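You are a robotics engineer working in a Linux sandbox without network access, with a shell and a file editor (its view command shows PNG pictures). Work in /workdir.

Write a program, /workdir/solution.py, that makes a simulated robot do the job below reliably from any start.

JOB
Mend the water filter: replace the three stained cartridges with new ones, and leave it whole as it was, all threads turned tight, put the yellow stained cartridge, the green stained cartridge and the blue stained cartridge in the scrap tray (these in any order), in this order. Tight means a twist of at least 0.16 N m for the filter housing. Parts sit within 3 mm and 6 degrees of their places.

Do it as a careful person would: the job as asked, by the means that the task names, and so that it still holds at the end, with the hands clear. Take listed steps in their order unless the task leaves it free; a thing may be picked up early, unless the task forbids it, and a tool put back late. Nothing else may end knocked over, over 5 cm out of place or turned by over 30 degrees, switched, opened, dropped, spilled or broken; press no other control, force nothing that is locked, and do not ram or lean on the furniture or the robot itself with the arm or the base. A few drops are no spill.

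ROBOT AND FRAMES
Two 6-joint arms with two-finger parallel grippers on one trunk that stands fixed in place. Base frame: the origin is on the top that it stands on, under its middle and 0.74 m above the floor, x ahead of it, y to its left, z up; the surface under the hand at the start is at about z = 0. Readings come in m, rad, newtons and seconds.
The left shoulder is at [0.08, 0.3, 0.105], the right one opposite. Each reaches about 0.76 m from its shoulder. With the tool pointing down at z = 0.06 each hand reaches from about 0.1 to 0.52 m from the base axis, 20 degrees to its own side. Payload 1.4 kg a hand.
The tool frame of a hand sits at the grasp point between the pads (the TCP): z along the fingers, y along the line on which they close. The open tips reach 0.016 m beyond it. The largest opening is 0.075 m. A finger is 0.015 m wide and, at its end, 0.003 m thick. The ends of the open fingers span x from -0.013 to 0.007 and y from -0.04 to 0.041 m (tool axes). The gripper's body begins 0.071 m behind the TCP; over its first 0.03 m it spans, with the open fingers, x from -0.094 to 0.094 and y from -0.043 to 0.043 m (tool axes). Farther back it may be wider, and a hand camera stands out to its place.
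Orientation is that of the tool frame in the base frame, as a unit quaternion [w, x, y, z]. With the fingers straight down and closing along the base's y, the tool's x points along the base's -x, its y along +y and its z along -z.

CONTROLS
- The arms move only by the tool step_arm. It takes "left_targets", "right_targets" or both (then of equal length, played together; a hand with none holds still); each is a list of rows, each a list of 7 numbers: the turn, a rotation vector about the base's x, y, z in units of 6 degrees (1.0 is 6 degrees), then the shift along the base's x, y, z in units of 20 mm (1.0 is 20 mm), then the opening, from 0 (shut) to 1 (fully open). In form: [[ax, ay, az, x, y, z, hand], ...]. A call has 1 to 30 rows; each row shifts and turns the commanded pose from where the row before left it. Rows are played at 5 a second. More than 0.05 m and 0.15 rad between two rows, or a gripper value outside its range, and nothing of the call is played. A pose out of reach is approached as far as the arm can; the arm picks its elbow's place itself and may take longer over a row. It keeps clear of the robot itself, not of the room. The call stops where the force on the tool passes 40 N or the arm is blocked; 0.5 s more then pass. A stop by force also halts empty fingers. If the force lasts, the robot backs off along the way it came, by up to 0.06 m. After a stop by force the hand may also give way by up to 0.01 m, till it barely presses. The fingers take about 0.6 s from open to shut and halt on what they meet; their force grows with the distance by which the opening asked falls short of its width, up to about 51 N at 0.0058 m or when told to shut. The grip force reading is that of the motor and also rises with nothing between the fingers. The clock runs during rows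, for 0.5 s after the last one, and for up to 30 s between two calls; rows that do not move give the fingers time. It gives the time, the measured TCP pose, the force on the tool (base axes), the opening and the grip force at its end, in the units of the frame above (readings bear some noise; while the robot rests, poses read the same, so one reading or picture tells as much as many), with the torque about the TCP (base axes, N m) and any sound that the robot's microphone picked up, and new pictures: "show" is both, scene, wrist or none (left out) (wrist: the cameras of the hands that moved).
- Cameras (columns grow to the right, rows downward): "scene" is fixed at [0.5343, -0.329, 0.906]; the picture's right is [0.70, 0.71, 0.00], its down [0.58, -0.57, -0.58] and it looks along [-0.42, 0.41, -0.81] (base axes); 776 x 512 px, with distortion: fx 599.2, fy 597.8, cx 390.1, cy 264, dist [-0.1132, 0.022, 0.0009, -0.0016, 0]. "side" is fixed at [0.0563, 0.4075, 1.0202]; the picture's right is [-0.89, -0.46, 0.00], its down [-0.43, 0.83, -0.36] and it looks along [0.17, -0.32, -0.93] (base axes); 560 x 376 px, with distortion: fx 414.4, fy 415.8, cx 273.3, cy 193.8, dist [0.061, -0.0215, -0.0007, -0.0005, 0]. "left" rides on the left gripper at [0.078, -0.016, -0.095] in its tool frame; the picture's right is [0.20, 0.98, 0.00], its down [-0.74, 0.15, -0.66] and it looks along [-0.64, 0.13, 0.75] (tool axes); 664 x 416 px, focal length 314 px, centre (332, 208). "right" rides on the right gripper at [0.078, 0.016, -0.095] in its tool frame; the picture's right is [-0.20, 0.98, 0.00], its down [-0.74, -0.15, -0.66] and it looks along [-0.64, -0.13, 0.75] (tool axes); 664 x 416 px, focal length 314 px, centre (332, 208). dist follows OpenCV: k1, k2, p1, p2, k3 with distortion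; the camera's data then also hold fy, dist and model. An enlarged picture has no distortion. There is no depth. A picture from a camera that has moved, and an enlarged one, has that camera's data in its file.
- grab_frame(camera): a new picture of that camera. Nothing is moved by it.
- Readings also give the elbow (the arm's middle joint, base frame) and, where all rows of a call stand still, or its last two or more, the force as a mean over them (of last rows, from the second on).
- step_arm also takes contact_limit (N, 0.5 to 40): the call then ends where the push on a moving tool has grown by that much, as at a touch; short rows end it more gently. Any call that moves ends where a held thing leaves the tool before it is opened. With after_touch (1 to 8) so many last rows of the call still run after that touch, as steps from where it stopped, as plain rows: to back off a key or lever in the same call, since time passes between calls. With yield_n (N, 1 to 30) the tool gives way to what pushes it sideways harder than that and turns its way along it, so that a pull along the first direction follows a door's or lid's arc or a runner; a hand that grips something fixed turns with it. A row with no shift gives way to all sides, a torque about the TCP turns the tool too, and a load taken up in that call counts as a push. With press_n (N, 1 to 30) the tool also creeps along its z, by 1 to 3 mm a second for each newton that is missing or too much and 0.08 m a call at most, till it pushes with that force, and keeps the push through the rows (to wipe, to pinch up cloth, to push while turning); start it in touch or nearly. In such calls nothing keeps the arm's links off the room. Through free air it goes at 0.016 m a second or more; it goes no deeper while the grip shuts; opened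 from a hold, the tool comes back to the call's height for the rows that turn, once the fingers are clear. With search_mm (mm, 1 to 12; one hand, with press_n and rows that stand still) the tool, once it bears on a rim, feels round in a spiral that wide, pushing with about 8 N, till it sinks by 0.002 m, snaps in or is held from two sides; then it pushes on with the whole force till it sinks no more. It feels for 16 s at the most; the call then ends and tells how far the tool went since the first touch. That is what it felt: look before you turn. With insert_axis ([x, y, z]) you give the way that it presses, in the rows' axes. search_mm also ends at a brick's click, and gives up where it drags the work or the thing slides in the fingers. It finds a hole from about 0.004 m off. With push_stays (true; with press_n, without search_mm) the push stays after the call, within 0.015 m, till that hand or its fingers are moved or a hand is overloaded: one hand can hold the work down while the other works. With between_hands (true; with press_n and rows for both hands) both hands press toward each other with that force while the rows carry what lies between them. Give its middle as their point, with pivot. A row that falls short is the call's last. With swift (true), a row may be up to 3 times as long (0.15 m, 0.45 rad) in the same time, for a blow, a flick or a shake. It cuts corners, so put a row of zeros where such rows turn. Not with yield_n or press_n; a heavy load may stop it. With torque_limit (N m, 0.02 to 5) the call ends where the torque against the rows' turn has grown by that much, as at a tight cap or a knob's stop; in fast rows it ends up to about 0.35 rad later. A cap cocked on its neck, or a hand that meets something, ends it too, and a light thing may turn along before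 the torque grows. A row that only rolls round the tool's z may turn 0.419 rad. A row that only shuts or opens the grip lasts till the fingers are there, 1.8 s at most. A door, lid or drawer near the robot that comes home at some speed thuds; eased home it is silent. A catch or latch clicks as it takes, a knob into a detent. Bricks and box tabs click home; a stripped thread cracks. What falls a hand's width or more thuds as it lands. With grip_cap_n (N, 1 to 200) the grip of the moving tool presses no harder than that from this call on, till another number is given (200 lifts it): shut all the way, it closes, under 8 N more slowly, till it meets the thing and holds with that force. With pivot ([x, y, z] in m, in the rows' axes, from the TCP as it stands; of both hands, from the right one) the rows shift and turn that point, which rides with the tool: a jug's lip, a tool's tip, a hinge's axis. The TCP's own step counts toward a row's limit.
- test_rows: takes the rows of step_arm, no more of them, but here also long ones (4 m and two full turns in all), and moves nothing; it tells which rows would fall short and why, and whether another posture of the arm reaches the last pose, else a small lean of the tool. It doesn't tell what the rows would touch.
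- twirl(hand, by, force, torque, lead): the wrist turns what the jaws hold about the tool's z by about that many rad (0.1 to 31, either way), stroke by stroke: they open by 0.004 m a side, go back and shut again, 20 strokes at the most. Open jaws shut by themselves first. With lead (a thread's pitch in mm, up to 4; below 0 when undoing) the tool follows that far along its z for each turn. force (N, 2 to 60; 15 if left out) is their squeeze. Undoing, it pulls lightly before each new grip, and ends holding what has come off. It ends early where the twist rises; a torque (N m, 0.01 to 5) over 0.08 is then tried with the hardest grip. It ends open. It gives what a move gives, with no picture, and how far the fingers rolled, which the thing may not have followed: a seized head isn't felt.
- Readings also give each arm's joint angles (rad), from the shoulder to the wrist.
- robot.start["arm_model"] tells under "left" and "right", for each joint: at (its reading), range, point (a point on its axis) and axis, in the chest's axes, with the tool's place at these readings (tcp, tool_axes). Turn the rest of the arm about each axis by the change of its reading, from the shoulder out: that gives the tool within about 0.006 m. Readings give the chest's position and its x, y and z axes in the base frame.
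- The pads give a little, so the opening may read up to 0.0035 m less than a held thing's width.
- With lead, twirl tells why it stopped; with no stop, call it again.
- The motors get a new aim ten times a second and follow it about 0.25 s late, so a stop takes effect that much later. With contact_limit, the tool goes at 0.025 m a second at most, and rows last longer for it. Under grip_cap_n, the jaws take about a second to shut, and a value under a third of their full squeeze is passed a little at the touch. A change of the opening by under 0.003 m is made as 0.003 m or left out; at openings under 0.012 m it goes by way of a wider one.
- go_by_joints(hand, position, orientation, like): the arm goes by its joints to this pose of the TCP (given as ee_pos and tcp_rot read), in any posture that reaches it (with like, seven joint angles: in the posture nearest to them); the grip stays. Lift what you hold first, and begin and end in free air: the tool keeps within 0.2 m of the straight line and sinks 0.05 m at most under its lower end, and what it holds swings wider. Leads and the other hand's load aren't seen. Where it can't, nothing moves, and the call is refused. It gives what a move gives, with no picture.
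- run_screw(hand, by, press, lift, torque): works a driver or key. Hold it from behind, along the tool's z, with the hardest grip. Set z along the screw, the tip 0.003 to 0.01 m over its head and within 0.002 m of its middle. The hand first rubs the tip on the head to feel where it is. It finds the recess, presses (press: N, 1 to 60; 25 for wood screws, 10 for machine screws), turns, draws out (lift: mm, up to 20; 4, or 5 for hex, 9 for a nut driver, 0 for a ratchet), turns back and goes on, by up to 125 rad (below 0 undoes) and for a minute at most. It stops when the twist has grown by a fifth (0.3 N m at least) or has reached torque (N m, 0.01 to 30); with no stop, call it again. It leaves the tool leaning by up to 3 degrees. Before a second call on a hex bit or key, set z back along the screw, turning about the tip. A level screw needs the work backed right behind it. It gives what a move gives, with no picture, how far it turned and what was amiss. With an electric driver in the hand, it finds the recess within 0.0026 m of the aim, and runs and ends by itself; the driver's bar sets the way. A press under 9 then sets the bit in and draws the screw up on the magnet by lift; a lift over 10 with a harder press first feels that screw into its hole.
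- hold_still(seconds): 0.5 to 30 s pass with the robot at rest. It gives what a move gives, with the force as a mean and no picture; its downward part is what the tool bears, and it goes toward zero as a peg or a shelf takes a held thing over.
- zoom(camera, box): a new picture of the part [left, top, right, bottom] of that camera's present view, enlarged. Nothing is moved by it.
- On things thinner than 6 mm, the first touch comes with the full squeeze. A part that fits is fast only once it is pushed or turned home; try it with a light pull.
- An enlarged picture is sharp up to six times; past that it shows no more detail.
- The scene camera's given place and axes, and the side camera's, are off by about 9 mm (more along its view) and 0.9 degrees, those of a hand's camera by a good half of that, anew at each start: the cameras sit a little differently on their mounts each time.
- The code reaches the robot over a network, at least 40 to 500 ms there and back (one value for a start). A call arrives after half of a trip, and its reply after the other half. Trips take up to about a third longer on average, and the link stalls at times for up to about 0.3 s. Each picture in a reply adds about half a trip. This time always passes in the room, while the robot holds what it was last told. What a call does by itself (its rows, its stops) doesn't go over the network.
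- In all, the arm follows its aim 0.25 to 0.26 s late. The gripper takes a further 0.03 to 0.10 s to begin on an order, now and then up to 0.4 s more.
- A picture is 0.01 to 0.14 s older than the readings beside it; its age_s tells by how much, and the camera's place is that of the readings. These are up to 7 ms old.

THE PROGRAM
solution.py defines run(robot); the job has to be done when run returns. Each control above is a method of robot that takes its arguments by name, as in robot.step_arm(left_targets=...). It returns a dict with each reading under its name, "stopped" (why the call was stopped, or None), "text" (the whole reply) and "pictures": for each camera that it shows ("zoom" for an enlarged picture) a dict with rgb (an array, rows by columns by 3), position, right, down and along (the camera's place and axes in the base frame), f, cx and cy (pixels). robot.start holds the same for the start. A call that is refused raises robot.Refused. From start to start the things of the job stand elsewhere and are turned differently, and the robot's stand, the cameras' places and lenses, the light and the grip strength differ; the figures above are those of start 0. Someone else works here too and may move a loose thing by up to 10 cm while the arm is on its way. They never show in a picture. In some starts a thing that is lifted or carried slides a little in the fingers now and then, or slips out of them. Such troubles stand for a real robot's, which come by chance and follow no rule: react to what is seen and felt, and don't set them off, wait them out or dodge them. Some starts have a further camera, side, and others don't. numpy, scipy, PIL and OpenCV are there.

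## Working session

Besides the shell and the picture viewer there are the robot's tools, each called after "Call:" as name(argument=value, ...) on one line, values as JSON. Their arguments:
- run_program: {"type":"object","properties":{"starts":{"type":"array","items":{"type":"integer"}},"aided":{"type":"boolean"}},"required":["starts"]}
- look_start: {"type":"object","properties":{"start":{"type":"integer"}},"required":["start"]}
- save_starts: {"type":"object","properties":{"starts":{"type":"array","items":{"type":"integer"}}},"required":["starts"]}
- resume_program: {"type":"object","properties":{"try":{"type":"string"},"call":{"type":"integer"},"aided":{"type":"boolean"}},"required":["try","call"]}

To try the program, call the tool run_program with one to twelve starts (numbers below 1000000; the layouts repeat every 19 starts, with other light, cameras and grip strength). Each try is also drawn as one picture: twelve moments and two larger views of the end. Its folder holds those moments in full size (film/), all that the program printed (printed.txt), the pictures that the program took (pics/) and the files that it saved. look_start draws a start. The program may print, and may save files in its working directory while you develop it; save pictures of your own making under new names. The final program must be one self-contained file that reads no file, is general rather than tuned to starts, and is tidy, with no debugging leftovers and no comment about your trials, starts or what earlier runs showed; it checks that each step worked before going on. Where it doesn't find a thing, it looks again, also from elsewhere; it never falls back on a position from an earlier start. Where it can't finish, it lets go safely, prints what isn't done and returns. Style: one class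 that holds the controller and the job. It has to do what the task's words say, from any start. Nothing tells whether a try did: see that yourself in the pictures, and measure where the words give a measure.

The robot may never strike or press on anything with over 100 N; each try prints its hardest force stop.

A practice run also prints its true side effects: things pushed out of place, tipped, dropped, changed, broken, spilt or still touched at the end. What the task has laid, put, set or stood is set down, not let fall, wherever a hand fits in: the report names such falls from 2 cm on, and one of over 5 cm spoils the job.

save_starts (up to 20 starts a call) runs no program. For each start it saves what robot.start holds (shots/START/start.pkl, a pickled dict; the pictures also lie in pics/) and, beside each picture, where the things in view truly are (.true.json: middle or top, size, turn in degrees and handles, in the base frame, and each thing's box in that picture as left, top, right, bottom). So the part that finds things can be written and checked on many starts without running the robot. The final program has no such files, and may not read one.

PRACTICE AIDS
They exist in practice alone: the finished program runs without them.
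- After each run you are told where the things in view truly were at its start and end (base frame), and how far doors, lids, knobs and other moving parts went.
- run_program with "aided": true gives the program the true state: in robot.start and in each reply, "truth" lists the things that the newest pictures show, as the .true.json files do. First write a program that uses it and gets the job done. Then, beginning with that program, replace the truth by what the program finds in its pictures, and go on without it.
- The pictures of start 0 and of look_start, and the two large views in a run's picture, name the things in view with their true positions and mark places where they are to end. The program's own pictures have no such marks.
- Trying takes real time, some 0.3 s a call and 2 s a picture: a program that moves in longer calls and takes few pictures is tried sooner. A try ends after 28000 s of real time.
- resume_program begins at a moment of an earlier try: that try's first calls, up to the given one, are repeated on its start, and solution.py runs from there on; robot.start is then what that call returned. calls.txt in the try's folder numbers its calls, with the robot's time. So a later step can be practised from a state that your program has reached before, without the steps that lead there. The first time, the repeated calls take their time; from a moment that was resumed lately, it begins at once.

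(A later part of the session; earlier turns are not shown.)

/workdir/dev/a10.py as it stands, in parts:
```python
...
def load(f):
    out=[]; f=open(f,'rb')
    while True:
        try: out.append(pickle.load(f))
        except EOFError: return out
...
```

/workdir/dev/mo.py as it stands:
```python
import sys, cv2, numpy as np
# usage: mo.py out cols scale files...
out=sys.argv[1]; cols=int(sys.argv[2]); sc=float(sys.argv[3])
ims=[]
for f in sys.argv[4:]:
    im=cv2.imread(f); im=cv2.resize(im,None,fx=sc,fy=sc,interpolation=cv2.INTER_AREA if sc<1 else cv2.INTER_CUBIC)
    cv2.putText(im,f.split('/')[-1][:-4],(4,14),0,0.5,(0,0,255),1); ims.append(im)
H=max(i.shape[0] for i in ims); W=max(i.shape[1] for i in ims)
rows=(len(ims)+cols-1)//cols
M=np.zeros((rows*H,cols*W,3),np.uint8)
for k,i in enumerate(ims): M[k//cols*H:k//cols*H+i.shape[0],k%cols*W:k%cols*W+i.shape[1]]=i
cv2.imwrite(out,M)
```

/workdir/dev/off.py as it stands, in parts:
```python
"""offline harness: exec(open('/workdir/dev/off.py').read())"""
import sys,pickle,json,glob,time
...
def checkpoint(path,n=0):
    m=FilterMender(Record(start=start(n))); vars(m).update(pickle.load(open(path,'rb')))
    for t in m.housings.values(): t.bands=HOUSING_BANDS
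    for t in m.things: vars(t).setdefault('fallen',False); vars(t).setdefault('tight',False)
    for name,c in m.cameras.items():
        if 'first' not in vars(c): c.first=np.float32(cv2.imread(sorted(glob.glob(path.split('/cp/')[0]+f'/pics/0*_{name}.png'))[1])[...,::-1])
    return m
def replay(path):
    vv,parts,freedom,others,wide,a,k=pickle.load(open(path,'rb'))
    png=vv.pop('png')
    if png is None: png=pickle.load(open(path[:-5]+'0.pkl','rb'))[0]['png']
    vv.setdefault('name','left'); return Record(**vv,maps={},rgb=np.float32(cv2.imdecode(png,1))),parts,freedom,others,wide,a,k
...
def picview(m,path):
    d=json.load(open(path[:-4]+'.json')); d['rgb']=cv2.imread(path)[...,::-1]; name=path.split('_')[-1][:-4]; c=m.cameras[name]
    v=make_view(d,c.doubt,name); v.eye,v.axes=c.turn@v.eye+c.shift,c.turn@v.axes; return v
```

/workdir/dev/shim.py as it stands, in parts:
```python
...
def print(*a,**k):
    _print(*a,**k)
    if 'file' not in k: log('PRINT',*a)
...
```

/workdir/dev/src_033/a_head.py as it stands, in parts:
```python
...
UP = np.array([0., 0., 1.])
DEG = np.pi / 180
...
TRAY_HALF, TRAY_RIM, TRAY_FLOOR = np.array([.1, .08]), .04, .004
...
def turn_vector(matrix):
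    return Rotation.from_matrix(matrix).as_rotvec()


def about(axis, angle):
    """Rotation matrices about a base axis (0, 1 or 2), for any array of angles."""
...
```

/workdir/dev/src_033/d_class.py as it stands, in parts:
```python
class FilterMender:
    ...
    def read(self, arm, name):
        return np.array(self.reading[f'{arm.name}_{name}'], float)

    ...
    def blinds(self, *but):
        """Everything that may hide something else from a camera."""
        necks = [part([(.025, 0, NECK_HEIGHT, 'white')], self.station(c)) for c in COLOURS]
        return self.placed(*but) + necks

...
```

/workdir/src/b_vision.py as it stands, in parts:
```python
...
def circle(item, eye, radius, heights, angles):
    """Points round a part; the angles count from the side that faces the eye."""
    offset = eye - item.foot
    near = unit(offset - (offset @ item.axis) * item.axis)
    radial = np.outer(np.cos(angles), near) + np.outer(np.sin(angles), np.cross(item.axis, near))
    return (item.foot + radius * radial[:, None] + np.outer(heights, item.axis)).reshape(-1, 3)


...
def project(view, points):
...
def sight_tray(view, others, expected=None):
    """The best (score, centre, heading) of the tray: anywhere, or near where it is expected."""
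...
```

```bash
cd /workdir && sed -n 345,490p src/b_vision.py; grep -n "tray" runs/033_start32/log.txt | head -40; ls runs/033_start32/pics | tail -80 | grep png | tr '\n' ' '
```

```text
def bare(view, places, radius):
    """Which places on the table show nothing but its colour for the radius around them."""
    offsets = np.vstack([share * radius * heading(SPINS[::3]) for share in (.2, .6, 1)])
    pixels = project(view, places[:, None] + offsets)
    colours = sample(cv2.GaussianBlur(view.rgb, (0, 0), 1), pixels) + 1
    level = colours.sum(-1)
    tint, within = colours / level[..., None], inside(view, pixels)
    if within.sum() < 100:
        return np.zeros(len(places), bool)
    same = np.abs(tint - np.median(tint[within], 0)).max(-1) < .035
    return (within & same & (np.abs(np.log(level / np.median(level[within]))) < .6)).mean(1) > .9


def moved(points, pivot, motion):
    """Points after a turn about the pivot and a shift; motion may be a list of motions."""
    spin = np.swapaxes(turn(motion[..., :3]), -1, -2)
    return (points - pivot) @ spin + (pivot + motion[..., 3:])[..., None, :]


def unmoved(points, pivot, motion):
    return (points - pivot - motion[3:]) @ turn(motion[:3]) + pivot


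def moved_part(item, pivot, motion):
    foot, tip = moved(np.array([item.foot, item.foot + item.axis]), pivot, motion)
    return part(item.bands, foot, tip - foot)


def coarse_motion(view, groups, pivot, prior):
    """A wide random search for the motion of the probes that best explains the colours."""
    random, weight = np.random.default_rng(0), np.linalg.inv(prior)
    mean, spread = np.zeros(6), prior
    for count in [3000] + [300] * 7:
        motions = random.multivariate_normal(mean, spread, count)
        scores = (agreement(view, groups, lambda points: moved(points, pivot, motions))
                  * np.exp(-.01 * (motions @ weight * motions).sum(1)))
        best = motions[np.argsort(-scores)[:25]]
        mean, spread = best.mean(0), 1.4 * np.cov(best.T) + 1e-4 * prior
    return mean


def find_edges(view, parts, others, reach):
    """Seek each outline point within reach pixels: points, their pixels, normals, number sought."""
    steps = np.arange(-reach - 4, reach + 4.1, .5)
    count = len(steps) - 16
    found, sought = [(np.zeros((0, 3)), np.zeros((0, 2)), np.zeros((0, 2)))], 0
    for points, tangents, outward, colour, beyond in (
            edge for item in parts for edge in outlines(view.eye, item)):
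        free = (inside(view, project(view, points), 3)
                & ~hidden(points, view.eye, [*parts, *others, *view.blinds]))
        if not free.any():
            continue
        points, pixels = points[free], project(view, points[free])
        along = unit(project(view, points + 1e-4 * tangents[free]) - pixels)
        normal = along[:, ::-1] * [-1, 1]
        normal *= np.sign(((project(view, points + 1e-4 * outward[free]) - pixels)
                           * normal).sum(1, keepdims=True))
        lines = pixels[:, None] + steps[:, None] * normal[:, None]
        profile = sum(sample(view.rgb, lines + k * along[:, None]) for k in (-1, 0, 1)) / 3
        inner, outer = ((profile[:, k:k + count] + profile[:, k + 2:k + 2 + count]) / 2
                        for k in (3, 11))
        fits = likeness(inner, colour) * (likeness(outer, beyond) if beyond else 1)
        if colour != 'white':
            fits = fits * (1 - likeness(outer, colour))
        slope = np.linalg.norm(profile[:, 6:6 + count] - profile[:, 10:10 + count], axis=-1)
        score = (fits * np.minimum(slope, 40 + .25 * slope)
                 * np.exp(-.5 * (steps[8:-8] / (.9 * reach)) ** 2))
        rows, best = np.arange(len(points)), score.argmax(1)
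        first, change = inner[rows, best][:, None], (outer - inner)[rows, best][:, None]
        window = profile[rows[:, None], best[:, None] + np.arange(4, 13)] - first
        crossed = np.clip((window * change).sum(-1) / ((change * change).sum(-1) + 1e-6), 0, 1)
        offset = steps[best + 8] + .5 * (.5 - crossed).sum(1)
        good = (score[rows, best] > 10) & (fits[rows, best] > .4) & (best > 0) & (best < count - 1)
        found.append((points[good], (pixels + offset[:, None] * normal)[good], normal[good]))
        sought += len(points)
    return (*map(np.vstack, zip(*found)), sought)


def camera_spread(lever, doubt):
    """Covariance of the motion that a point at lever from a doubtful camera seems to make."""
    modes = np.diag(np.repeat(doubt, 3))
    modes[3:, :3] = np.cross(modes[:3, :3], lever).T
    return modes @ modes.T


def fit(view, parts, freedom, others=(), wide=False, axes=np.eye(3), pivot=None):
    """Lay the outlines of the parts on the edges of the picture.

    The motion found is shared between the parts, by their freedom along the axes, and the camera,
    by its doubt. The result holds the parts and the view, both corrected.
    """
    pivot = np.mean([middle(item) for item in parts], 0) if pivot is None else pivot
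    modes = np.kron(np.eye(2), axes) * freedom
    prior = modes @ modes.T + camera_spread(pivot - view.eye, view.doubt)
    weight = np.linalg.inv(prior)
    motion = coarse_motion(view, part_probes(view, parts, others), pivot, prior) if wide else STILL

    def result(motion):
        own, seen = modes @ modes.T @ weight @ motion, Record(**vars(view))
        seen.eye = moved(unmoved(view.eye, pivot, motion), pivot, own)[0]
        seen.axes = turn(own[:3]) @ turn(motion[:3]).T @ view.axes
        seen.blinds = [carried(seen_from(item, view.eye, view.axes), seen.eye, seen.axes)
                       for item in view.blinds]
        return own, seen, [moved_part(item, pivot, own) for item in parts]

    for reach in (10, 6, 4, 2.5, 2):
        own, seen, placed = result(motion)
        points, pixels, normals, sought = find_edges(seen, placed, others, reach)
        points = unmoved(points, pivot, own)
        for _ in range(5):
            trials = motion + np.vstack([STILL, 1e-5 * np.eye(6)])
            misses = ((project(view, moved(points, pivot, trials)) - pixels) * normals).sum(-1)
            slopes = (misses[1:] - misses[0]) / 1e-5
            weighted = slopes / (1 + (misses[0] / (.25 * reach)) ** 2) / 1.5 ** 2
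            certainty = weighted @ slopes.T
            motion = motion - np.linalg.solve(certainty + weight,
                                              weighted @ misses[0] + weight @ motion)
    _, seen, placed = result(motion)
    edges = int((np.abs(misses[0]) < 1).sum())
    return Record(parts=placed, view=seen, pivot=pivot, certainty=certainty, edges=edges,
                  sought=sought, share=edges / max(sought, 1),
                  score=float(agreement(seen, part_probes(seen, placed, others))))


def fingertips(brightest):
    """Pixels of both fingertips, from the brightest value that each pixel has shown."""
    grey = cv2.GaussianBlur(np.float32(brightest), (0, 0), .7)
    dark = np.percentile(grey[200:330, 150:520], 10)
    light = np.percentile(grey[90:220, 180:480], 70)
    mask = cv2.morphologyEx(np.uint8(grey < (dark + light) / 2), cv2.MORPH_OPEN, np.ones((3, 3)))
    tips = []
    for left, right in ((170, 332), (332, 500)):
        count, labels, stats, _ = cv2.connectedComponentsWithStats(mask[100:260, left:right])
        rooted = [i for i in range(1, count) if stats[i, 1] + stats[i, 3] == 160 and stats[i, 1]]
        if not rooted:
            return None
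        rows, columns = np.nonzero(labels == max(rooted, key=lambda i: stats[i, 4]))
        x, y = columns[rows <= rows.min() + 1].mean() + left, rows.min() + 100.
        column = cv2.getRectSubPix(grey, (1, 11), (float(x), float(y)))[:, 0]
        low, span = column[-3:].mean(), max(column[:3].mean() - column[-3:].mean(), 1)
        tips.append((x, y - 5.5 + np.clip((column - low) / span, 0, 1).sum()))
    return np.array(tips)
56:  46 > find_tray
193: 168 > park the blue stained cartridge tray
440: 335 > park the green stained cartridge tray
779: 728 > park the yellow stained cartridge tray
1047:1024 > transfer the blue stained cartridge tray
1065:1033 PRINT Setback: the scrap tray has been moved.
1068:1034 > find_tray
1071:1037 > transfer the blue stained cartridge tray
1077:1039 PRINT Setback: the scrap tray has been moved.
1080:1040 > find_tray
1083:1043 > transfer the blue stained cartridge tray
1089:1045  = tray [295. 282.   0.] 0 [[0.295, 0.265, 0.02]]
1090:1045  > set_down left part[235. 322.   4.] tray
1094:1047   = tray [280. 261.   0.] 0 [[0.295, 0.265, 0.02]]
1101:1051 > transfer the blue stained cartridge tray
1107:1053  = tray [274. 255.   0.] 0 [[0.297, 0.265, 0.02]]
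1108:1053  > set_down left part[214. 295.   4.] tray
1112:1055   = tray [277. 252.   0.] 0 [[0.297, 0.265, 0.02]]
1116:1058   > release left rec part[214. 295.   4.] tray
1139:    self.set_down(arm, part(thing.bands, target.foot + self.tray.centre - before), site)
429_left.png 435_left.png 441_left.png 443_left.png 445_left.png 451_left.png 453_left.png 455_left.png 723_left.png 725_left.png 727_left.png 761_scene.png 762_side.png 765_right.png 767_right.png 776_right.png 783_right.png 784_scene.png 785_side.png 789_left.png 791_left.png 797_left.png 804_left.png 806_left.png 811_right.png 813_right.png 822_right.png 828_right.png 833_right.png 838_right.png 843_right.png 850_right.png 853_left.png 856_left.png 861_left.png 866_left.png 868_left.png 873_left.png 875_left.png 877_left.png 
```

```bash
cd /workdir && sed -n 1047,1120p runs/033_start32/log.txt | cut -c1-190; grep -n "tray" runs/033_start37/log.txt | head -30; python dev/mo.py /tmp/m.png 3 0.8 runs/033_start32/pics/8{56,61,66,68,73,75}_left.png
```

```text
1024 > transfer the blue stained cartridge tray
1024  = plan (0.97,left,part[30.9  0.  66.2],part[256. 334.   4.])
1024  > pick left the blue stained cartridge part[30.9  0.  66.2]
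1024   > seek left the blue stained cartridge .
1025    travel l [ 93.3 110.8 144.1] az -88 tilt 16 e=[ 0.2 -1.   2.9] clr 39
1026     fit n1 w0 edges 96 share 0.77 score 0.96 d=[-1.3  1.4  0.1] cam [ 0. -0. -0.] [0. 0. 0.]
1026     findings [(0.74, [103.0, 70.0, 48.0])]
1026     = the blue stained cartridge table seated False foot [103.3  69.5   0.9] tilt 0.1 hd 95 TRUE [120.  81.  48.] tilt 0 yaw -103.0 d=[-16.7 -11.4   0.4]
1026    = the blue stained cartridge table seated False foot [103.3  69.5   0.9] tilt 0.1 hd 95 TRUE [120.  81.  48.] tilt 0 yaw -103.0 d=[-16.7 -11.4   0.4]
1027   travel l [103.3  69.7 128.8] az -85 tilt 25 e=[-1.4  1.5  1. ] clr 27
1028    fit n1 w0 edges 73 share 0.73 score 0.98 d=[-0.3 -0.2  0. ] cam [ 0.   0.  -0.2] [0. 0. 0.]
1028   = check [-0.3 -0.2  0. ]  TRUE [120.  81.  48.] tilt 0 yaw -103.0 d=[-17.  -11.6   0.4]
1029   line l [103.   69.4  73.9] e=[-0.3 -0.8 -1.8] er=[0.2 0.1 0.1] F=[-0.5  0.3  2.3] M=[10. -1.  7.] gap=75.0 gf=0
1030   = grip F=[-1.8  2.   2.9] M=[11. -7. 12.] gap=36.2 gf=30
1031   line l [103.3  69.6 133.9] e=[-0.8  3.  -2.1] er=[ 0.8  0.4 -0.1] F=[-1.2  2.6 -3.2] M=[-6. -5.  1.] gap=36.2 gf=30
1032  travel l [212.4 391.6 143.5] az -12 tilt 26 e=[-0.5  0.1  0.9] clr 33
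1033   fit n1 w0 edges 77 share 0.77 score 0.71 d=[ 1.2 -0.4  1.5] cam [-0. -0. -0.] [ 0.  0. -0.]
1033  = load True grip [-1.2  0.1 -3.7] tilt 23.9 -0.0 TRUE [224. 406. 125.] tilt 2 yaw -31.0 d=[-11.9 -14.1  -2.4]
1033 PRINT Setback: the scrap tray has been moved.
1033 > free_hands
1034 ---- t=1948 real=2362 cpu=60
1034 > find_tray
1035  travel l [156.  479.7 223.4] az 62 tilt 22 e=[-1.5  0.1 -2.5] clr 75
1037 ---- t=1952 real=2368 cpu=61
1037 > transfer the blue stained cartridge tray
1037  = plan (0.85,left,part[28.5  0.2 63.1],part[256. 334.   4.])
1037  > pick left the blue stained cartridge part[28.5  0.2 63.1]
1038  travel l [242.1 328.6 146.1] az -40 tilt 21 e=[-1.  -1.6 -0.8] clr 38
1039   fit n1 w0 edges 76 share 0.76 score 0.70 d=[ 0.1  0.  -0.1] cam [-0. -0.  0.] [-0.  0. -0.]
1039  = load True grip [-1.2  0.2 -3.5] tilt 24.0 -0.0 TRUE [254. 343. 124.] tilt 2 yaw -58.0 d=[-13.8 -15.1  -0.5]
1039 PRINT Setback: the scrap tray has been moved.
1039 > free_hands
1040 ---- t=1961 real=2375 cpu=62
1040 > find_tray
1041  travel l [156.  479.7 223.4] az 62 tilt 22 e=[ 0.9  0.6 -0.5] clr 75
1043 ---- t=1966 real=2382 cpu=63
1043 > transfer the blue stained cartridge tray
1043  = plan (0.85,left,part[28.5  0.2 63.2],part[256. 334.   4.])
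1043  > pick left the blue stained cartridge part[28.5  0.2 63.2]
1044  travel l [253.4 449.5 169.9] az -36 tilt 24 e=[ 0.1 -0.3 -0.6] clr 84
1045   fit n1 w0 edges 76 share 0.76 score 0.71 d=[-0.2  0.   0.2] cam [ 0.  0. -0.] [ 0. -0.  0.]
1045  = load True grip [-1.   0.1 -3.8] tilt 23.9 -0.1 TRUE [262. 465. 148.] tilt 0 yaw -54.0 d=[ -9.  -15.3  -0.3]
1045  = tray [295. 282.   0.] 0 [[0.295, 0.265, 0.02]]
1045  > set_down left part[235. 322.   4.] tray
1046   travel l [235.3 321.5 133.1] az -45 tilt 24 e=[-1.  -0.5  0.8] clr 33
1047    fit n1 w0 edges 77 share 0.77 score 0.71 d=[ 0.2 -0.  -0.2] cam [-0. -0.  0.] [-0.  0. -0.]
1047   = load True grip [-1.2  0.2 -3.5] tilt 24.0 -0.0 TRUE [247. 337. 113.] tilt 0 yaw -63.0 d=[-12.8 -15.6  -0.9]
1047   = tray [280. 261.   0.] 0 [[0.295, 0.265, 0.02]]
1048   line l [235.3 322.   85.3] e=[16.1  7.8 19.7] er=[ 2.  -4.4 -0.1] F=[-4.3  1.2 16. ] M=[ -3.  35. -14.] gap=36.2 gf=30
1049   line l [235.3 322.   71.3] e=[36.9 12.4 30.2] er=[ 2.9 -8.4  0.6] F=[-7.7  1.  22.7] M=[-7. 23. -4.] gap=36.1 gf=29
1050   line l [235.3 322.   67.3] e=[39.2 12.9 33.6] er=[ 2.9 -8.9  0.8] F=[-6.3  0.2 25.9] M=[-9. 20. -6.] gap=36.1 gf=29
1050 PRINT Setback: the blue stained cartridge does not come down.
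1050 > free_hands
1051 ---- t=1989 real=2401 cpu=64
1051 > transfer the blue stained cartridge tray
1051  = plan (0.86,left,part[28.5  0.2 63.2],part[220. 301.   4.])
1051  > pick left the blue stained cartridge part[28.5  0.2 63.2]
1052  travel l [198.6 301.4 166.1] az -35 tilt 27 e=[-0.6 -0.3  0.4] clr 44
1053   fit n1 w0 edges 79 share 0.85 score 0.94 d=[-13.2   8.5   3. ] cam [ 0.  0. -0.] [-0. -0.  0.]
1053  = load True grip [-3.4  0.2 -4.6] tilt 37.5 0.4 TRUE [208. 316. 149.] tilt 11 yaw -57.0 d=[-13.  -12.7  -2. ]
1053  = tray [274. 255.   0.] 0 [[0.297, 0.265, 0.02]]
1053  > set_down left part[214. 295.   4.] tray
1054   travel l [214.2 295.  131.3] az 45 tilt 37 e=[-5.4 -0.4 -6.3] clr 33
1055    fit n1 w0 edges 75 share 0.81 score 0.86 d=[-0.1 -0.  -0.2] cam [ 0. -0.  0.] [ 0. -0. -0.]
1055   = load True grip [-3.7  0.3 -4.1] tilt 38.0 0.4 TRUE [222. 307. 106.] tilt 3 yaw 23.0 d=[-13.9 -12.3  -1. ]
1055   = tray [277. 252.   0.] 0 [[0.297, 0.265, 0.02]]
1056   line l [213.9 294.6  83.5] e=[-2.5  6.8 -2.6] er=[1.5 0.3 0.5] F=[0.7 0.6 1.5] M=[ 7.  8. -2.] gap=35.5 gf=31
1057   line l [213.9 294.6  69.5] e=[-2.1  1.2  3.1] er=[0.2 0.3 0.2] F=[-0.1  0.6  7.3] M=[ 5. 19. -5.] gap=35.5 gf=30
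1058   line l [213.9 294.6  65.5] e=[-1.2  0.8  7.3] er=[ 0.  -0.2  0.1] F=[-1.7 -0.8 10.6] M=[-3. 24. -2.] gap=35.5 gf=31
1058   > release left rec part[214. 295.   4.] tray
1060    line l [213.9 294.6 131.5] e=[-0.7 -2.3 -1.4] er=[-0.   1.6 -0.7] F=[-1.1  3.2 -2.4] M=[-8. -3. -2.] gap=74.5 gf=0
1060    > seek left the blue stained cartridge .
1061     travel l [185.4 247.4 152.2] az 40 tilt 23 e=[ 0.5 -0.9 -1.9] clr 47
1062      fit n1 w0 edges 18 share 0.14 score 0.31 d=[-4.7  3.1  0. ] cam [ 0. -0. -0.] [ 0.  0. -0.]
51:  37 > find_tray
149: 123 > park the blue stained cartridge tray
558: 456 > park the green stained cartridge tray
800: 628 > park the yellow stained cartridge tray
999: 799 > transfer the blue stained cartridge tray
1017: 809 PRINT Setback: the scrap tray has been moved.
1020: 810 > find_tray
1023: 813 > transfer the blue stained cartridge tray
1029: 815 PRINT Setback: the scrap tray has been moved.
1032: 816 > find_tray
1035: 819 > transfer the blue stained cartridge tray
1041: 821 PRINT Setback: the scrap tray has been moved.
1044: 822 > find_tray
1047: 825 > transfer the blue stained cartridge tray
1053: 827 PRINT Setback: the scrap tray has been moved.
1056: 828 > find_tray
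1059: 831 > transfer the blue stained cartridge tray
1065: 833  = tray [223. 285.   0.] -9 [[0.245, 0.315, 0.02]]
1066: 833  > set_down left part[183. 325.   4.] tray
1070: 835   = tray [229. 303.   0.] -9 [[0.245, 0.315, 0.02]]
1074: 838   > release left rec part[183. 325.   4.] tray
1096:    self.set_down(arm, part(thing.bands, target.foot + self.tray.centre - before), site)
```

View /tmp/m.png

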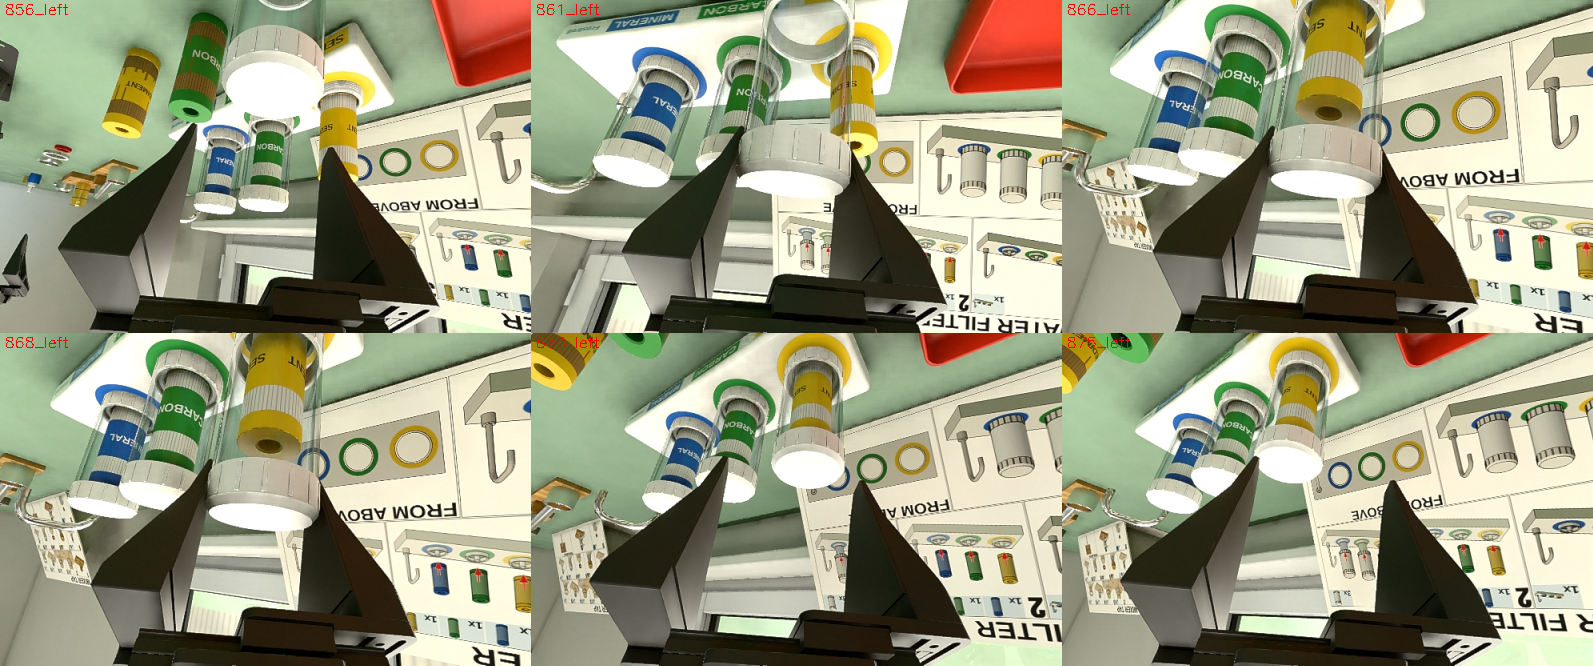

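```bash
cd /workdir && cat > dev/t_tray.py <<'EOF'
exec(open('/workdir/dev/off.py').read())
import re
ims=[]
for run,calls in (('033_start32',(1033,1039,1045,1047,1053,1055)),('033_start37',(809,815,821,827,833,835))):
    cps=sorted(int(p.split('/')[-1][:-4]) for p in glob.glob(f'/workdir/runs/{run}/cp/*.pkl'))
    for c in calls:
        m=checkpoint(f'/workdir/runs/{run}/cp/{max(k for k in cps if k<c)}.pkl')
        v,parts,*_=replay(f'/workdir/runs/{run}/fits/{c:04d}_0.pkl')
        v.blinds=v.blinds+parts
        sc,ce,an=sight_tray(v,m.blinds(),m.tray)
        im=cv2.cvtColor(np.uint8(v.rgb),cv2.COLOR_RGB2BGR)
        for (cc,aa,col) in ((m.tray.centre,m.tray.angle,(255,255,0)),(ce,an,(255,0,255))):
            pts=cc+np.array([[1,1],[1,-1],[-1,-1],[-1,1],[1,1]])*TRAY_HALF@about(2,aa)[:,:2].T+TRAY_RIM*UP
            P=np.vstack([np.linspace(a,b,30) for a,b in zip(pts,pts[1:])])
            for p in project(v,P):
                if abs(p).max()<3000: cv2.circle(im,(int(p[0]),int(p[1])),2,col,-1)
        cv2.putText(im,f'{run[-2:]} {c} {sc:.2f}',(5,400),0,.8,(0,255,255),2)
        print(run,c,m.tray.centre*1e3,m.tray.angle/DEG,sc,ce*1e3,an/DEG)
        ims.append(cv2.resize(im,None,fx=.75,fy=.75,interpolation=cv2.INTER_AREA))
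cv2.imwrite('/tmp/m.png',np.vstack([np.hstack(ims[i:i+3]) for i in range(0,12,3)]))
EOF
python dev/t_tray.py
```

```text
033_start32 1033 [316. 294.   0.] 0.0 0.5795777810218213 [316. 288.   0.] 3.0
033_start32 1039 [316. 294.   0.] 0.0 0.3981093549842588 [316. 273.   0.] 9.0
033_start32 1045 [316. 294.   0.] 0.0 0.6575332772548704 [295. 282.   0.] 0.0
033_start32 1047 [316. 294.   0.] 0.0 0.37262915481846387 [310. 273.   0.] 9.0
033_start32 1053 [280. 261.   0.] 0.0 0.934656332857122 [274. 255.   0.] 0.0
033_start32 1055 [280. 261.   0.] 0.0 0.9810263221180624 [277. 252.   0.] 0.0
033_start37 809 [244. 273.   0.] 0.0 0.5453677695231964 [244. 282.   0.] 0.0
033_start37 815 [244. 273.   0.] 0.0 0.5476302674783722 [247. 291.   0.] -3.0
033_start37 821 [244. 273.   0.] 0.0 0.5471680243452302 [244. 288.   0.] 0.0
033_start37 827 [244. 273.   0.] 0.0 0.451616287843829 [241. 288.   0.] -3.0
033_start37 833 [244. 273.   0.] 0.0 0.6741356592352585 [223. 285.   0.] -9.0
033_start37 835 [244. 273.   0.] 0.0 0.7649436857292514 [235. 270.   0.] 0.0
```

View /tmp/m.png

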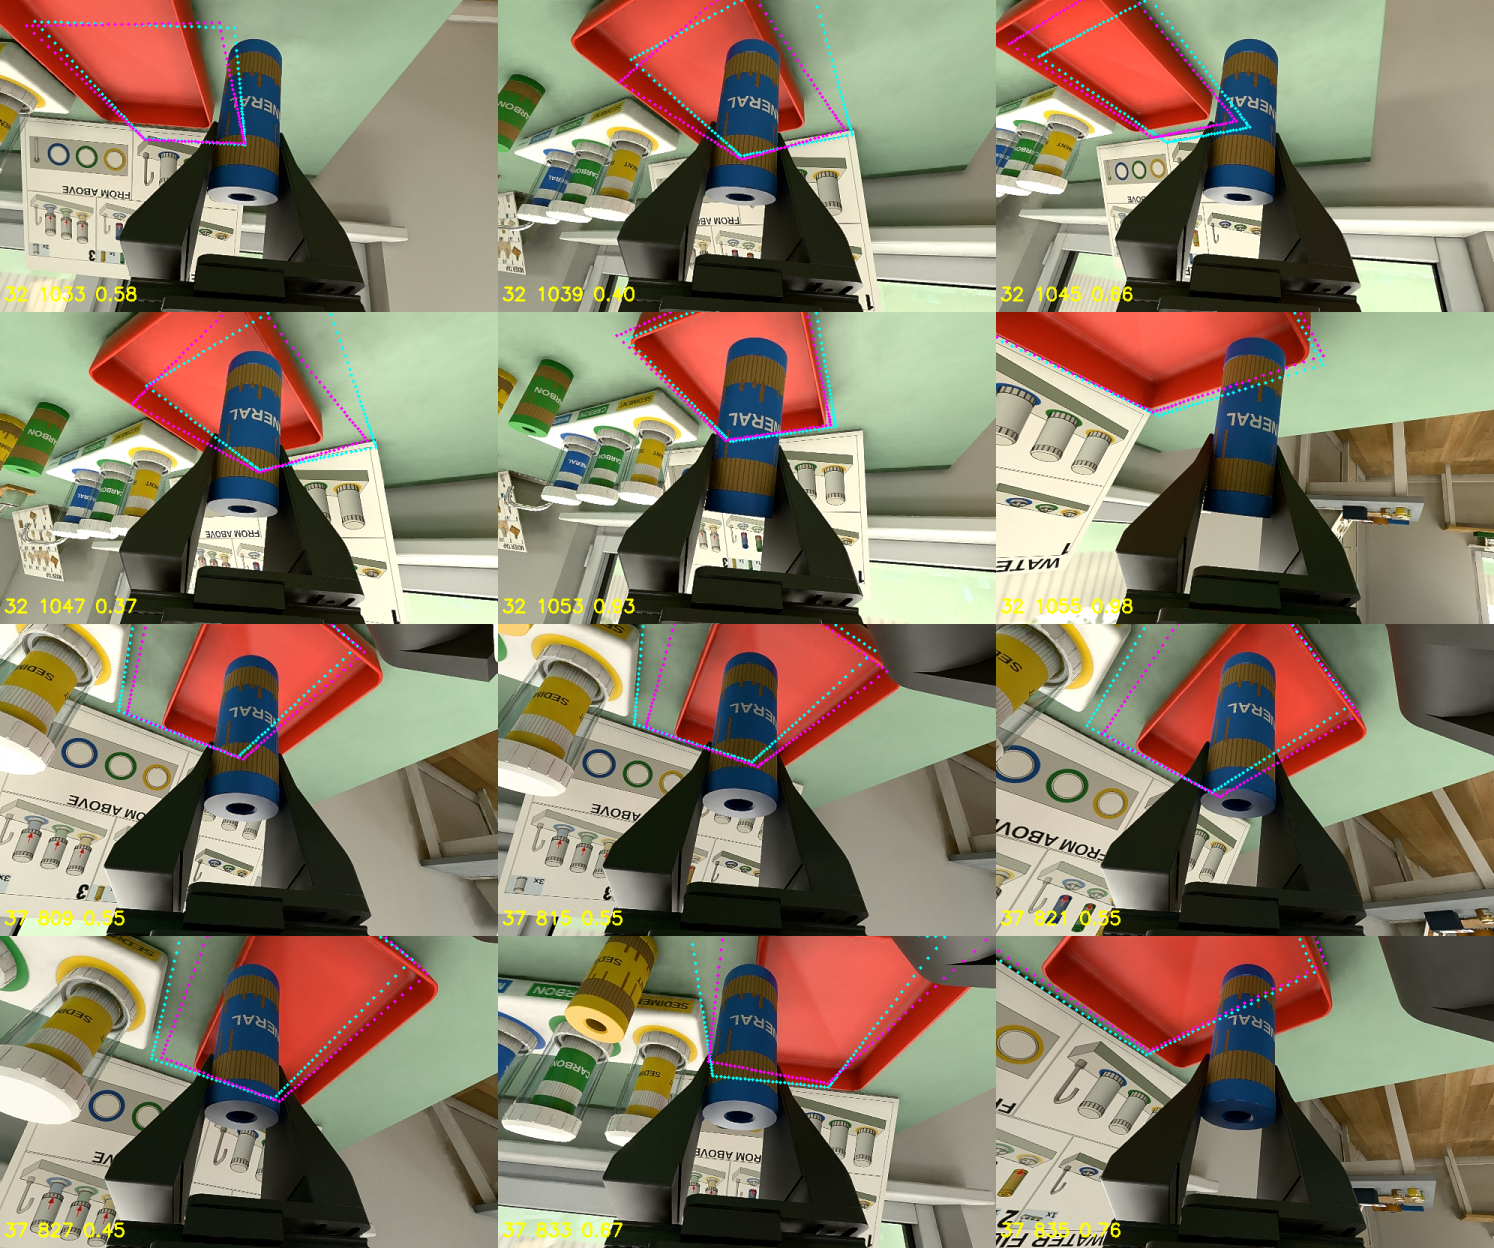

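```bash
cd /workdir && cat > dev/t_tray2.py <<'EOF'
exec(open('/workdir/dev/off.py').read())
ims=[]
for run,c in (('033_start32',1037),('033_start37',813)):
    m=checkpoint(f'/workdir/runs/{run}/cp/{c}.pkl')
    P=sorted(glob.glob(f'/workdir/runs/{run}/pics/*_s[ci]*.png'),key=lambda p:int(p.split('/')[-1].split('_')[0]))
    print([p.split('/')[-1] for p in P][-8:], list(m.cameras))
    for p in P[-2:]:
        v=picview(m,p)
        sc,ce,an=sight_tray(v,m.blinds())
        im=cv2.cvtColor(np.uint8(v.rgb),cv2.COLOR_RGB2BGR)
        pts=ce+np.array([[1,1],[1,-1],[-1,-1],[-1,1],[1,1]])*TRAY_HALF@about(2,an)[:,:2].T+TRAY_RIM*UP
        for q in project(v,np.vstack([np.linspace(a,b,30) for a,b in zip(pts,pts[1:])])):
            cv2.circle(im,(int(q[0]),int(q[1])),1,(255,0,255),-1)
        print(p,sc,ce*1e3,an/DEG)
        ims.append(cv2.resize(im,(776,512)))
cv2.imwrite('/tmp/m.png',np.vstack([np.hstack(ims[i:i+2]) for i in range(0,4,2)]))
EOF
python dev/t_tray2.py
```

```text
['761_scene.png', '762_side.png', '784_scene.png', '785_side.png', '1096_scene.png', '1097_side.png', '1102_scene.png', '1103_side.png'] ['scene', 'side']
/workdir/runs/033_start32/pics/1102_scene.png 1.0 [316. 294.   0.] 0.0
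/workdir/runs/033_start32/pics/1103_side.png 0.9368403050709538 [280. 255.   0.] 0.0
['869_scene.png', '870_side.png', '875_scene.png', '876_side.png', '881_scene.png', '882_side.png', '887_scene.png', '888_side.png'] ['scene', 'side']
/workdir/runs/033_start37/pics/887_scene.png 1.0 [244. 273.   0.] 0.0
/workdir/runs/033_start37/pics/888_side.png 1.0 [247. 315.   0.] 0.0
```

View /tmp/m.png

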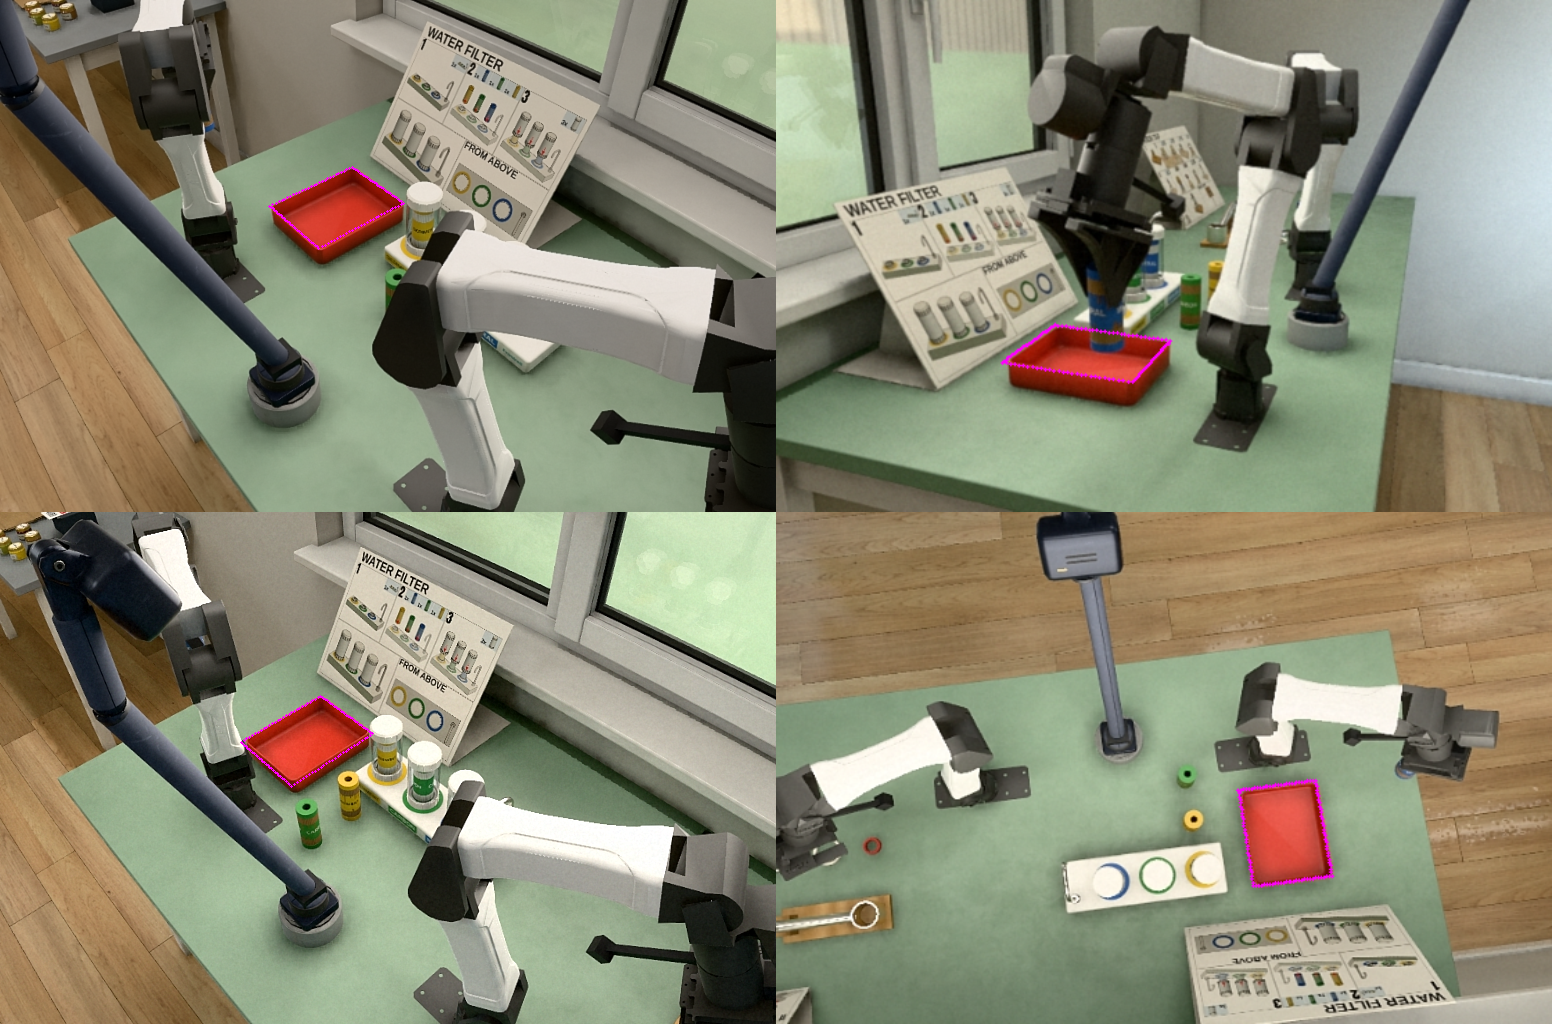

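```bash
cd /workdir && cat > /tmp/a.py <<'EOF'
exec(open('/workdir/dev/off.py').read())
for run in sorted(glob.glob('/workdir/runs/033_*')+glob.glob('/workdir/runs/022_*')):
    cps=sorted(int(p.split('/')[-1][:-4]) for p in glob.glob(f'{run}/cp/*.pkl'))
    d=pickle.load(open(f'{run}/cp/{cps[5]}.pkl','rb'))
    print(run[-11:],{n:(round(c.doubt[0]/DEG,1),(turn_vector(c.turn)/DEG).round(1).tolist()) for n,c in d['cameras'].items()}, (d['arms'][0].model[6:9]*1e3).round(), (d['arms'][1].model[6:9]*1e3).round())
EOF
python /tmp/a.py; sed -n 1,12p runs/033_start32/log.txt | cut -c1-170;  sed -n 1,12p runs/033_start37/log.txt | cut -c1-170
```

```text
/022_start1 {'scene': (0.3, [0.4, 0.0, -0.0]), 'side': (0.3, [0.0, 0.4, -0.4])} [13. -1.  2.] [ 4. -3. -0.]
022_start11 {'scene': (0.3, [-0.2, -0.7, -0.6]), 'side': (0.3, [0.1, 0.2, -0.0])} [-13. -17.   2.] [-12. -10.  -1.]
022_start13 {'scene': (0.3, [-0.0, -0.1, -0.1]), 'side': (0.3, [-0.0, -0.3, -0.0])} [13. -6. -4.] [-3. -3.  3.]
022_start15 {'scene': (0.3, [-0.5, -0.2, 0.1]), 'side': (0.3, [-0.4, -0.5, -0.3])} [-2. -0.  1.] [ 1. -0. -3.]
022_start16 {'scene': (0.3, [-0.7, -1.3, 0.0]), 'side': (0.3, [-0.7, -0.4, -0.9])} [-5. -8.  1.] [-9. -9.  2.]
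/022_start2 {'scene': (0.3, [1.1, -0.5, 0.1]), 'side': (0.3, [0.9, -0.0, 0.4])} [-20. -23.   1.] [-25. -22.   0.]
/022_start3 {'scene': (1.0, [0.0, 0.0, 0.0]), 'side': (0.3, [0.2, -0.4, 0.0])} [16.  2. -3.] [38.  5. -2.]
/022_start4 {'scene': (0.3, [-1.1, -0.7, 0.2]), 'side': (1.0, [0.0, 0.0, 0.0])} [14. 22.  0.] [ 4. 22. -3.]
/022_start5 {'scene': (0.3, [-0.6, 0.2, -1.2]), 'side': (0.3, [0.5, 0.1, -0.1])} [3. 4. 3.] [-1.  8. -1.]
/022_start6 {'scene': (1.0, [0.0, 0.0, 0.0]), 'side': (0.3, [-0.0, 0.3, 0.0])} [8. 6. 1.] [29. 10.  1.]
/022_start8 {'scene': (0.3, [0.0, -1.1, -0.4]), 'side': (0.3, [-0.0, -0.5, 0.1])} [-13.   2.   1.] [-19.   3.   1.]
/022_start9 {'scene': (0.3, [0.7, -1.3, 0.5]), 'side': (0.3, [-0.2, -0.4, 0.0])} [-3.  4.  1.] [ 6.  7. -4.]
033_start19 {'scene': (1.0, [0.0, 0.0, 0.0]), 'side': (0.3, [0.3, -0.5, -0.0])} [-10.  -5.   0.] [ 4.  1. -2.]
033_start20 {'scene': (0.3, [0.7, -0.8, 0.1]), 'side': (1.0, [0.0, 0.0, 0.0])} [ -7. -20.   3.] [ -5. -24.  -1.]
033_start25 {'scene': (1.0, [0.0, 0.0, 0.0]), 'side': (0.3, [-0.4, 0.1, 0.1])} [12.  3.  3.] [21.  7. -4.]
033_start26 {'scene': (0.3, [-1.0, 0.3, -0.6]), 'side': (0.3, [0.4, 0.3, -0.1])} [19. -3. -2.] [23.  8. -6.]
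033_start28 {'scene': (0.3, [-0.3, 0.2, -0.0]), 'side': (0.3, [-0.5, -0.1, 0.1])} [-2. -2.  2.] [12.  1. -5.]
033_start29 {'scene': (0.3, [-0.2, 1.6, 0.2]), 'side': (0.3, [-0.2, -0.2, 0.0])} [11.  4. -1.] [ 2.  4. -2.]
033_start31 {'scene': (1.0, [0.0, 0.0, 0.0]), 'side': (0.3, [0.5, -0.4, -0.5])} [-18. -38.   5.] [-22. -30.   1.]
033_start32 {'scene': (1.0, [0.0, 0.0, 0.0]), 'side': (0.3, [-0.3, -0.1, -0.7])} [ -0. -11.  -6.] [-33.  -8.  -2.]
033_start33 {'scene': (0.3, [0.7, 0.4, -0.1]), 'side': (0.3, [-0.1, -0.4, -0.0])} [-8. -4.  1.] [-7. -1. -1.]
033_start35 {'scene': (0.3, [-0.9, 0.0, 0.7]), 'side': (0.3, [0.5, -0.3, -0.1])} [-6.  3. -3.] [-7.  4.  1.]
033_start36 {'scene': (0.3, [-0.7, 0.8, -0.1]), 'side': (0.3, [0.6, 0.1, -0.1])} [-13.  14.   5.] [13. 16. -2.]
033_start37 {'scene': (1.0, [0.0, 0.0, 0.0]), 'side': (0.3, [-0.1, -0.2, -0.0])} [-19.   2.   2.] [-6.  5. -3.]
   2 line l [357.1 292.1 200. ] e=[ 1.7 -0.5 -4.2] er=[0.1 0.4 0.3] F=[5.2 0.3 3.6] M=[-5.  9. -5.] gap=75.0 gf=0
   4 line r [ 357.8 -292.7  200. ] e=[ 0.9  0.6 -1.1] er=[ 0.2  0.2 -0.3] F=[ 4.2 -0.8  2.8] M=[2. 9. 9.] gap=75.0 gf=0
   4 ---- t=7 real=6 cpu=1
   4 > find_filter
   5  travel l [156.6 507.2 226.1] az 65 tilt 24 e=[-0.3 -3.1  0.3] clr 83
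   6  travel r [ 156.6 -507.2  226.1] az -65 tilt 24 e=[-0.2  2.2 -0.7] clr 83
   9  fit n6 w1 edges 59 share 0.12 score 0.63 d=[6.8 3.2 0. ] cam [-0.6 -0.8  1.4] [-1.  -0.7 -0.1]
  10  fit n6 w1 edges 102 share 0.27 score 0.47 d=[  7.4 -21.6   0. ] cam [-0.5  3.3 -4.3] [ 0.7 -0.8  0.1]
  11  travel l [274.8 378.2 226.1] az 20 tilt 24 e=[2.  1.  1.2] clr 83
  12  travel r [ 274.8 -378.2  226.1] az -20 tilt 24 e=[2.2 1.9 0.9] clr 83
  15  fit n6 w1 edges 77 share 0.16 score 0.70 d=[-21.9  -0.6   0. ] cam [ 3.3 -0.1 -7.3] [-0.9 -0.4 -0.2]
  16  fit n6 w1 edges 321 share 0.74 score 0.88 d=[18.  55.4  0. ] cam [-1.5 -9.  -1.4] [-0.3 -0.1 -0.7]
   2 line l [355.7 292.7 200. ] e=[-1.1 -1.1 -2.9] er=[-0.2  0.7  0. ] F=[3.2 0.4 3. ] M=[-8. 11. -6.] gap=74.9 gf=0
   4 line r [ 358.7 -292.7  200. ] e=[-1.7  1.5 -3.1] er=[0.2 0.7 0.1] F=[ 3.7 -1.   2.7] M=[4. 9. 8.] gap=74.9 gf=0
   4 ---- t=6 real=7 cpu=1
   4 > find_filter
   5  travel l [156.6 507.2 226.1] az 65 tilt 24 e=[-1.8 -0.5  0.4] clr 83
   6  travel r [ 156.6 -507.2  226.1] az -65 tilt 24 e=[-1.9  0.4 -0.1] clr 83
   9  fit n6 w1 edges 61 share 0.15 score 0.62 d=[-4.7 -0.9  0. ] cam [0.5 0.4 4.6] [-0.3  0.3  0. ]
  10  fit n6 w1 edges 364 share 0.90 score 0.96 d=[ 3.7 -4.1  0. ] cam [-0.6  0.7 -1.6] [-0.1 -0.2 -0. ]
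  10 ---- t=15 real=23 cpu=3
  10 > calibrate left
  12  travel l [186.5  89.5 198.9] az -28 tilt 31 e=[-0.7  4.   6.5] clr 63
  13  fit n6 w1 edges 394 share 0.91 score 0.98 d=[0. 0. 0.] cam [-13.7  -4.2   3.7] [-3.3 -0.6 -2.3]
```

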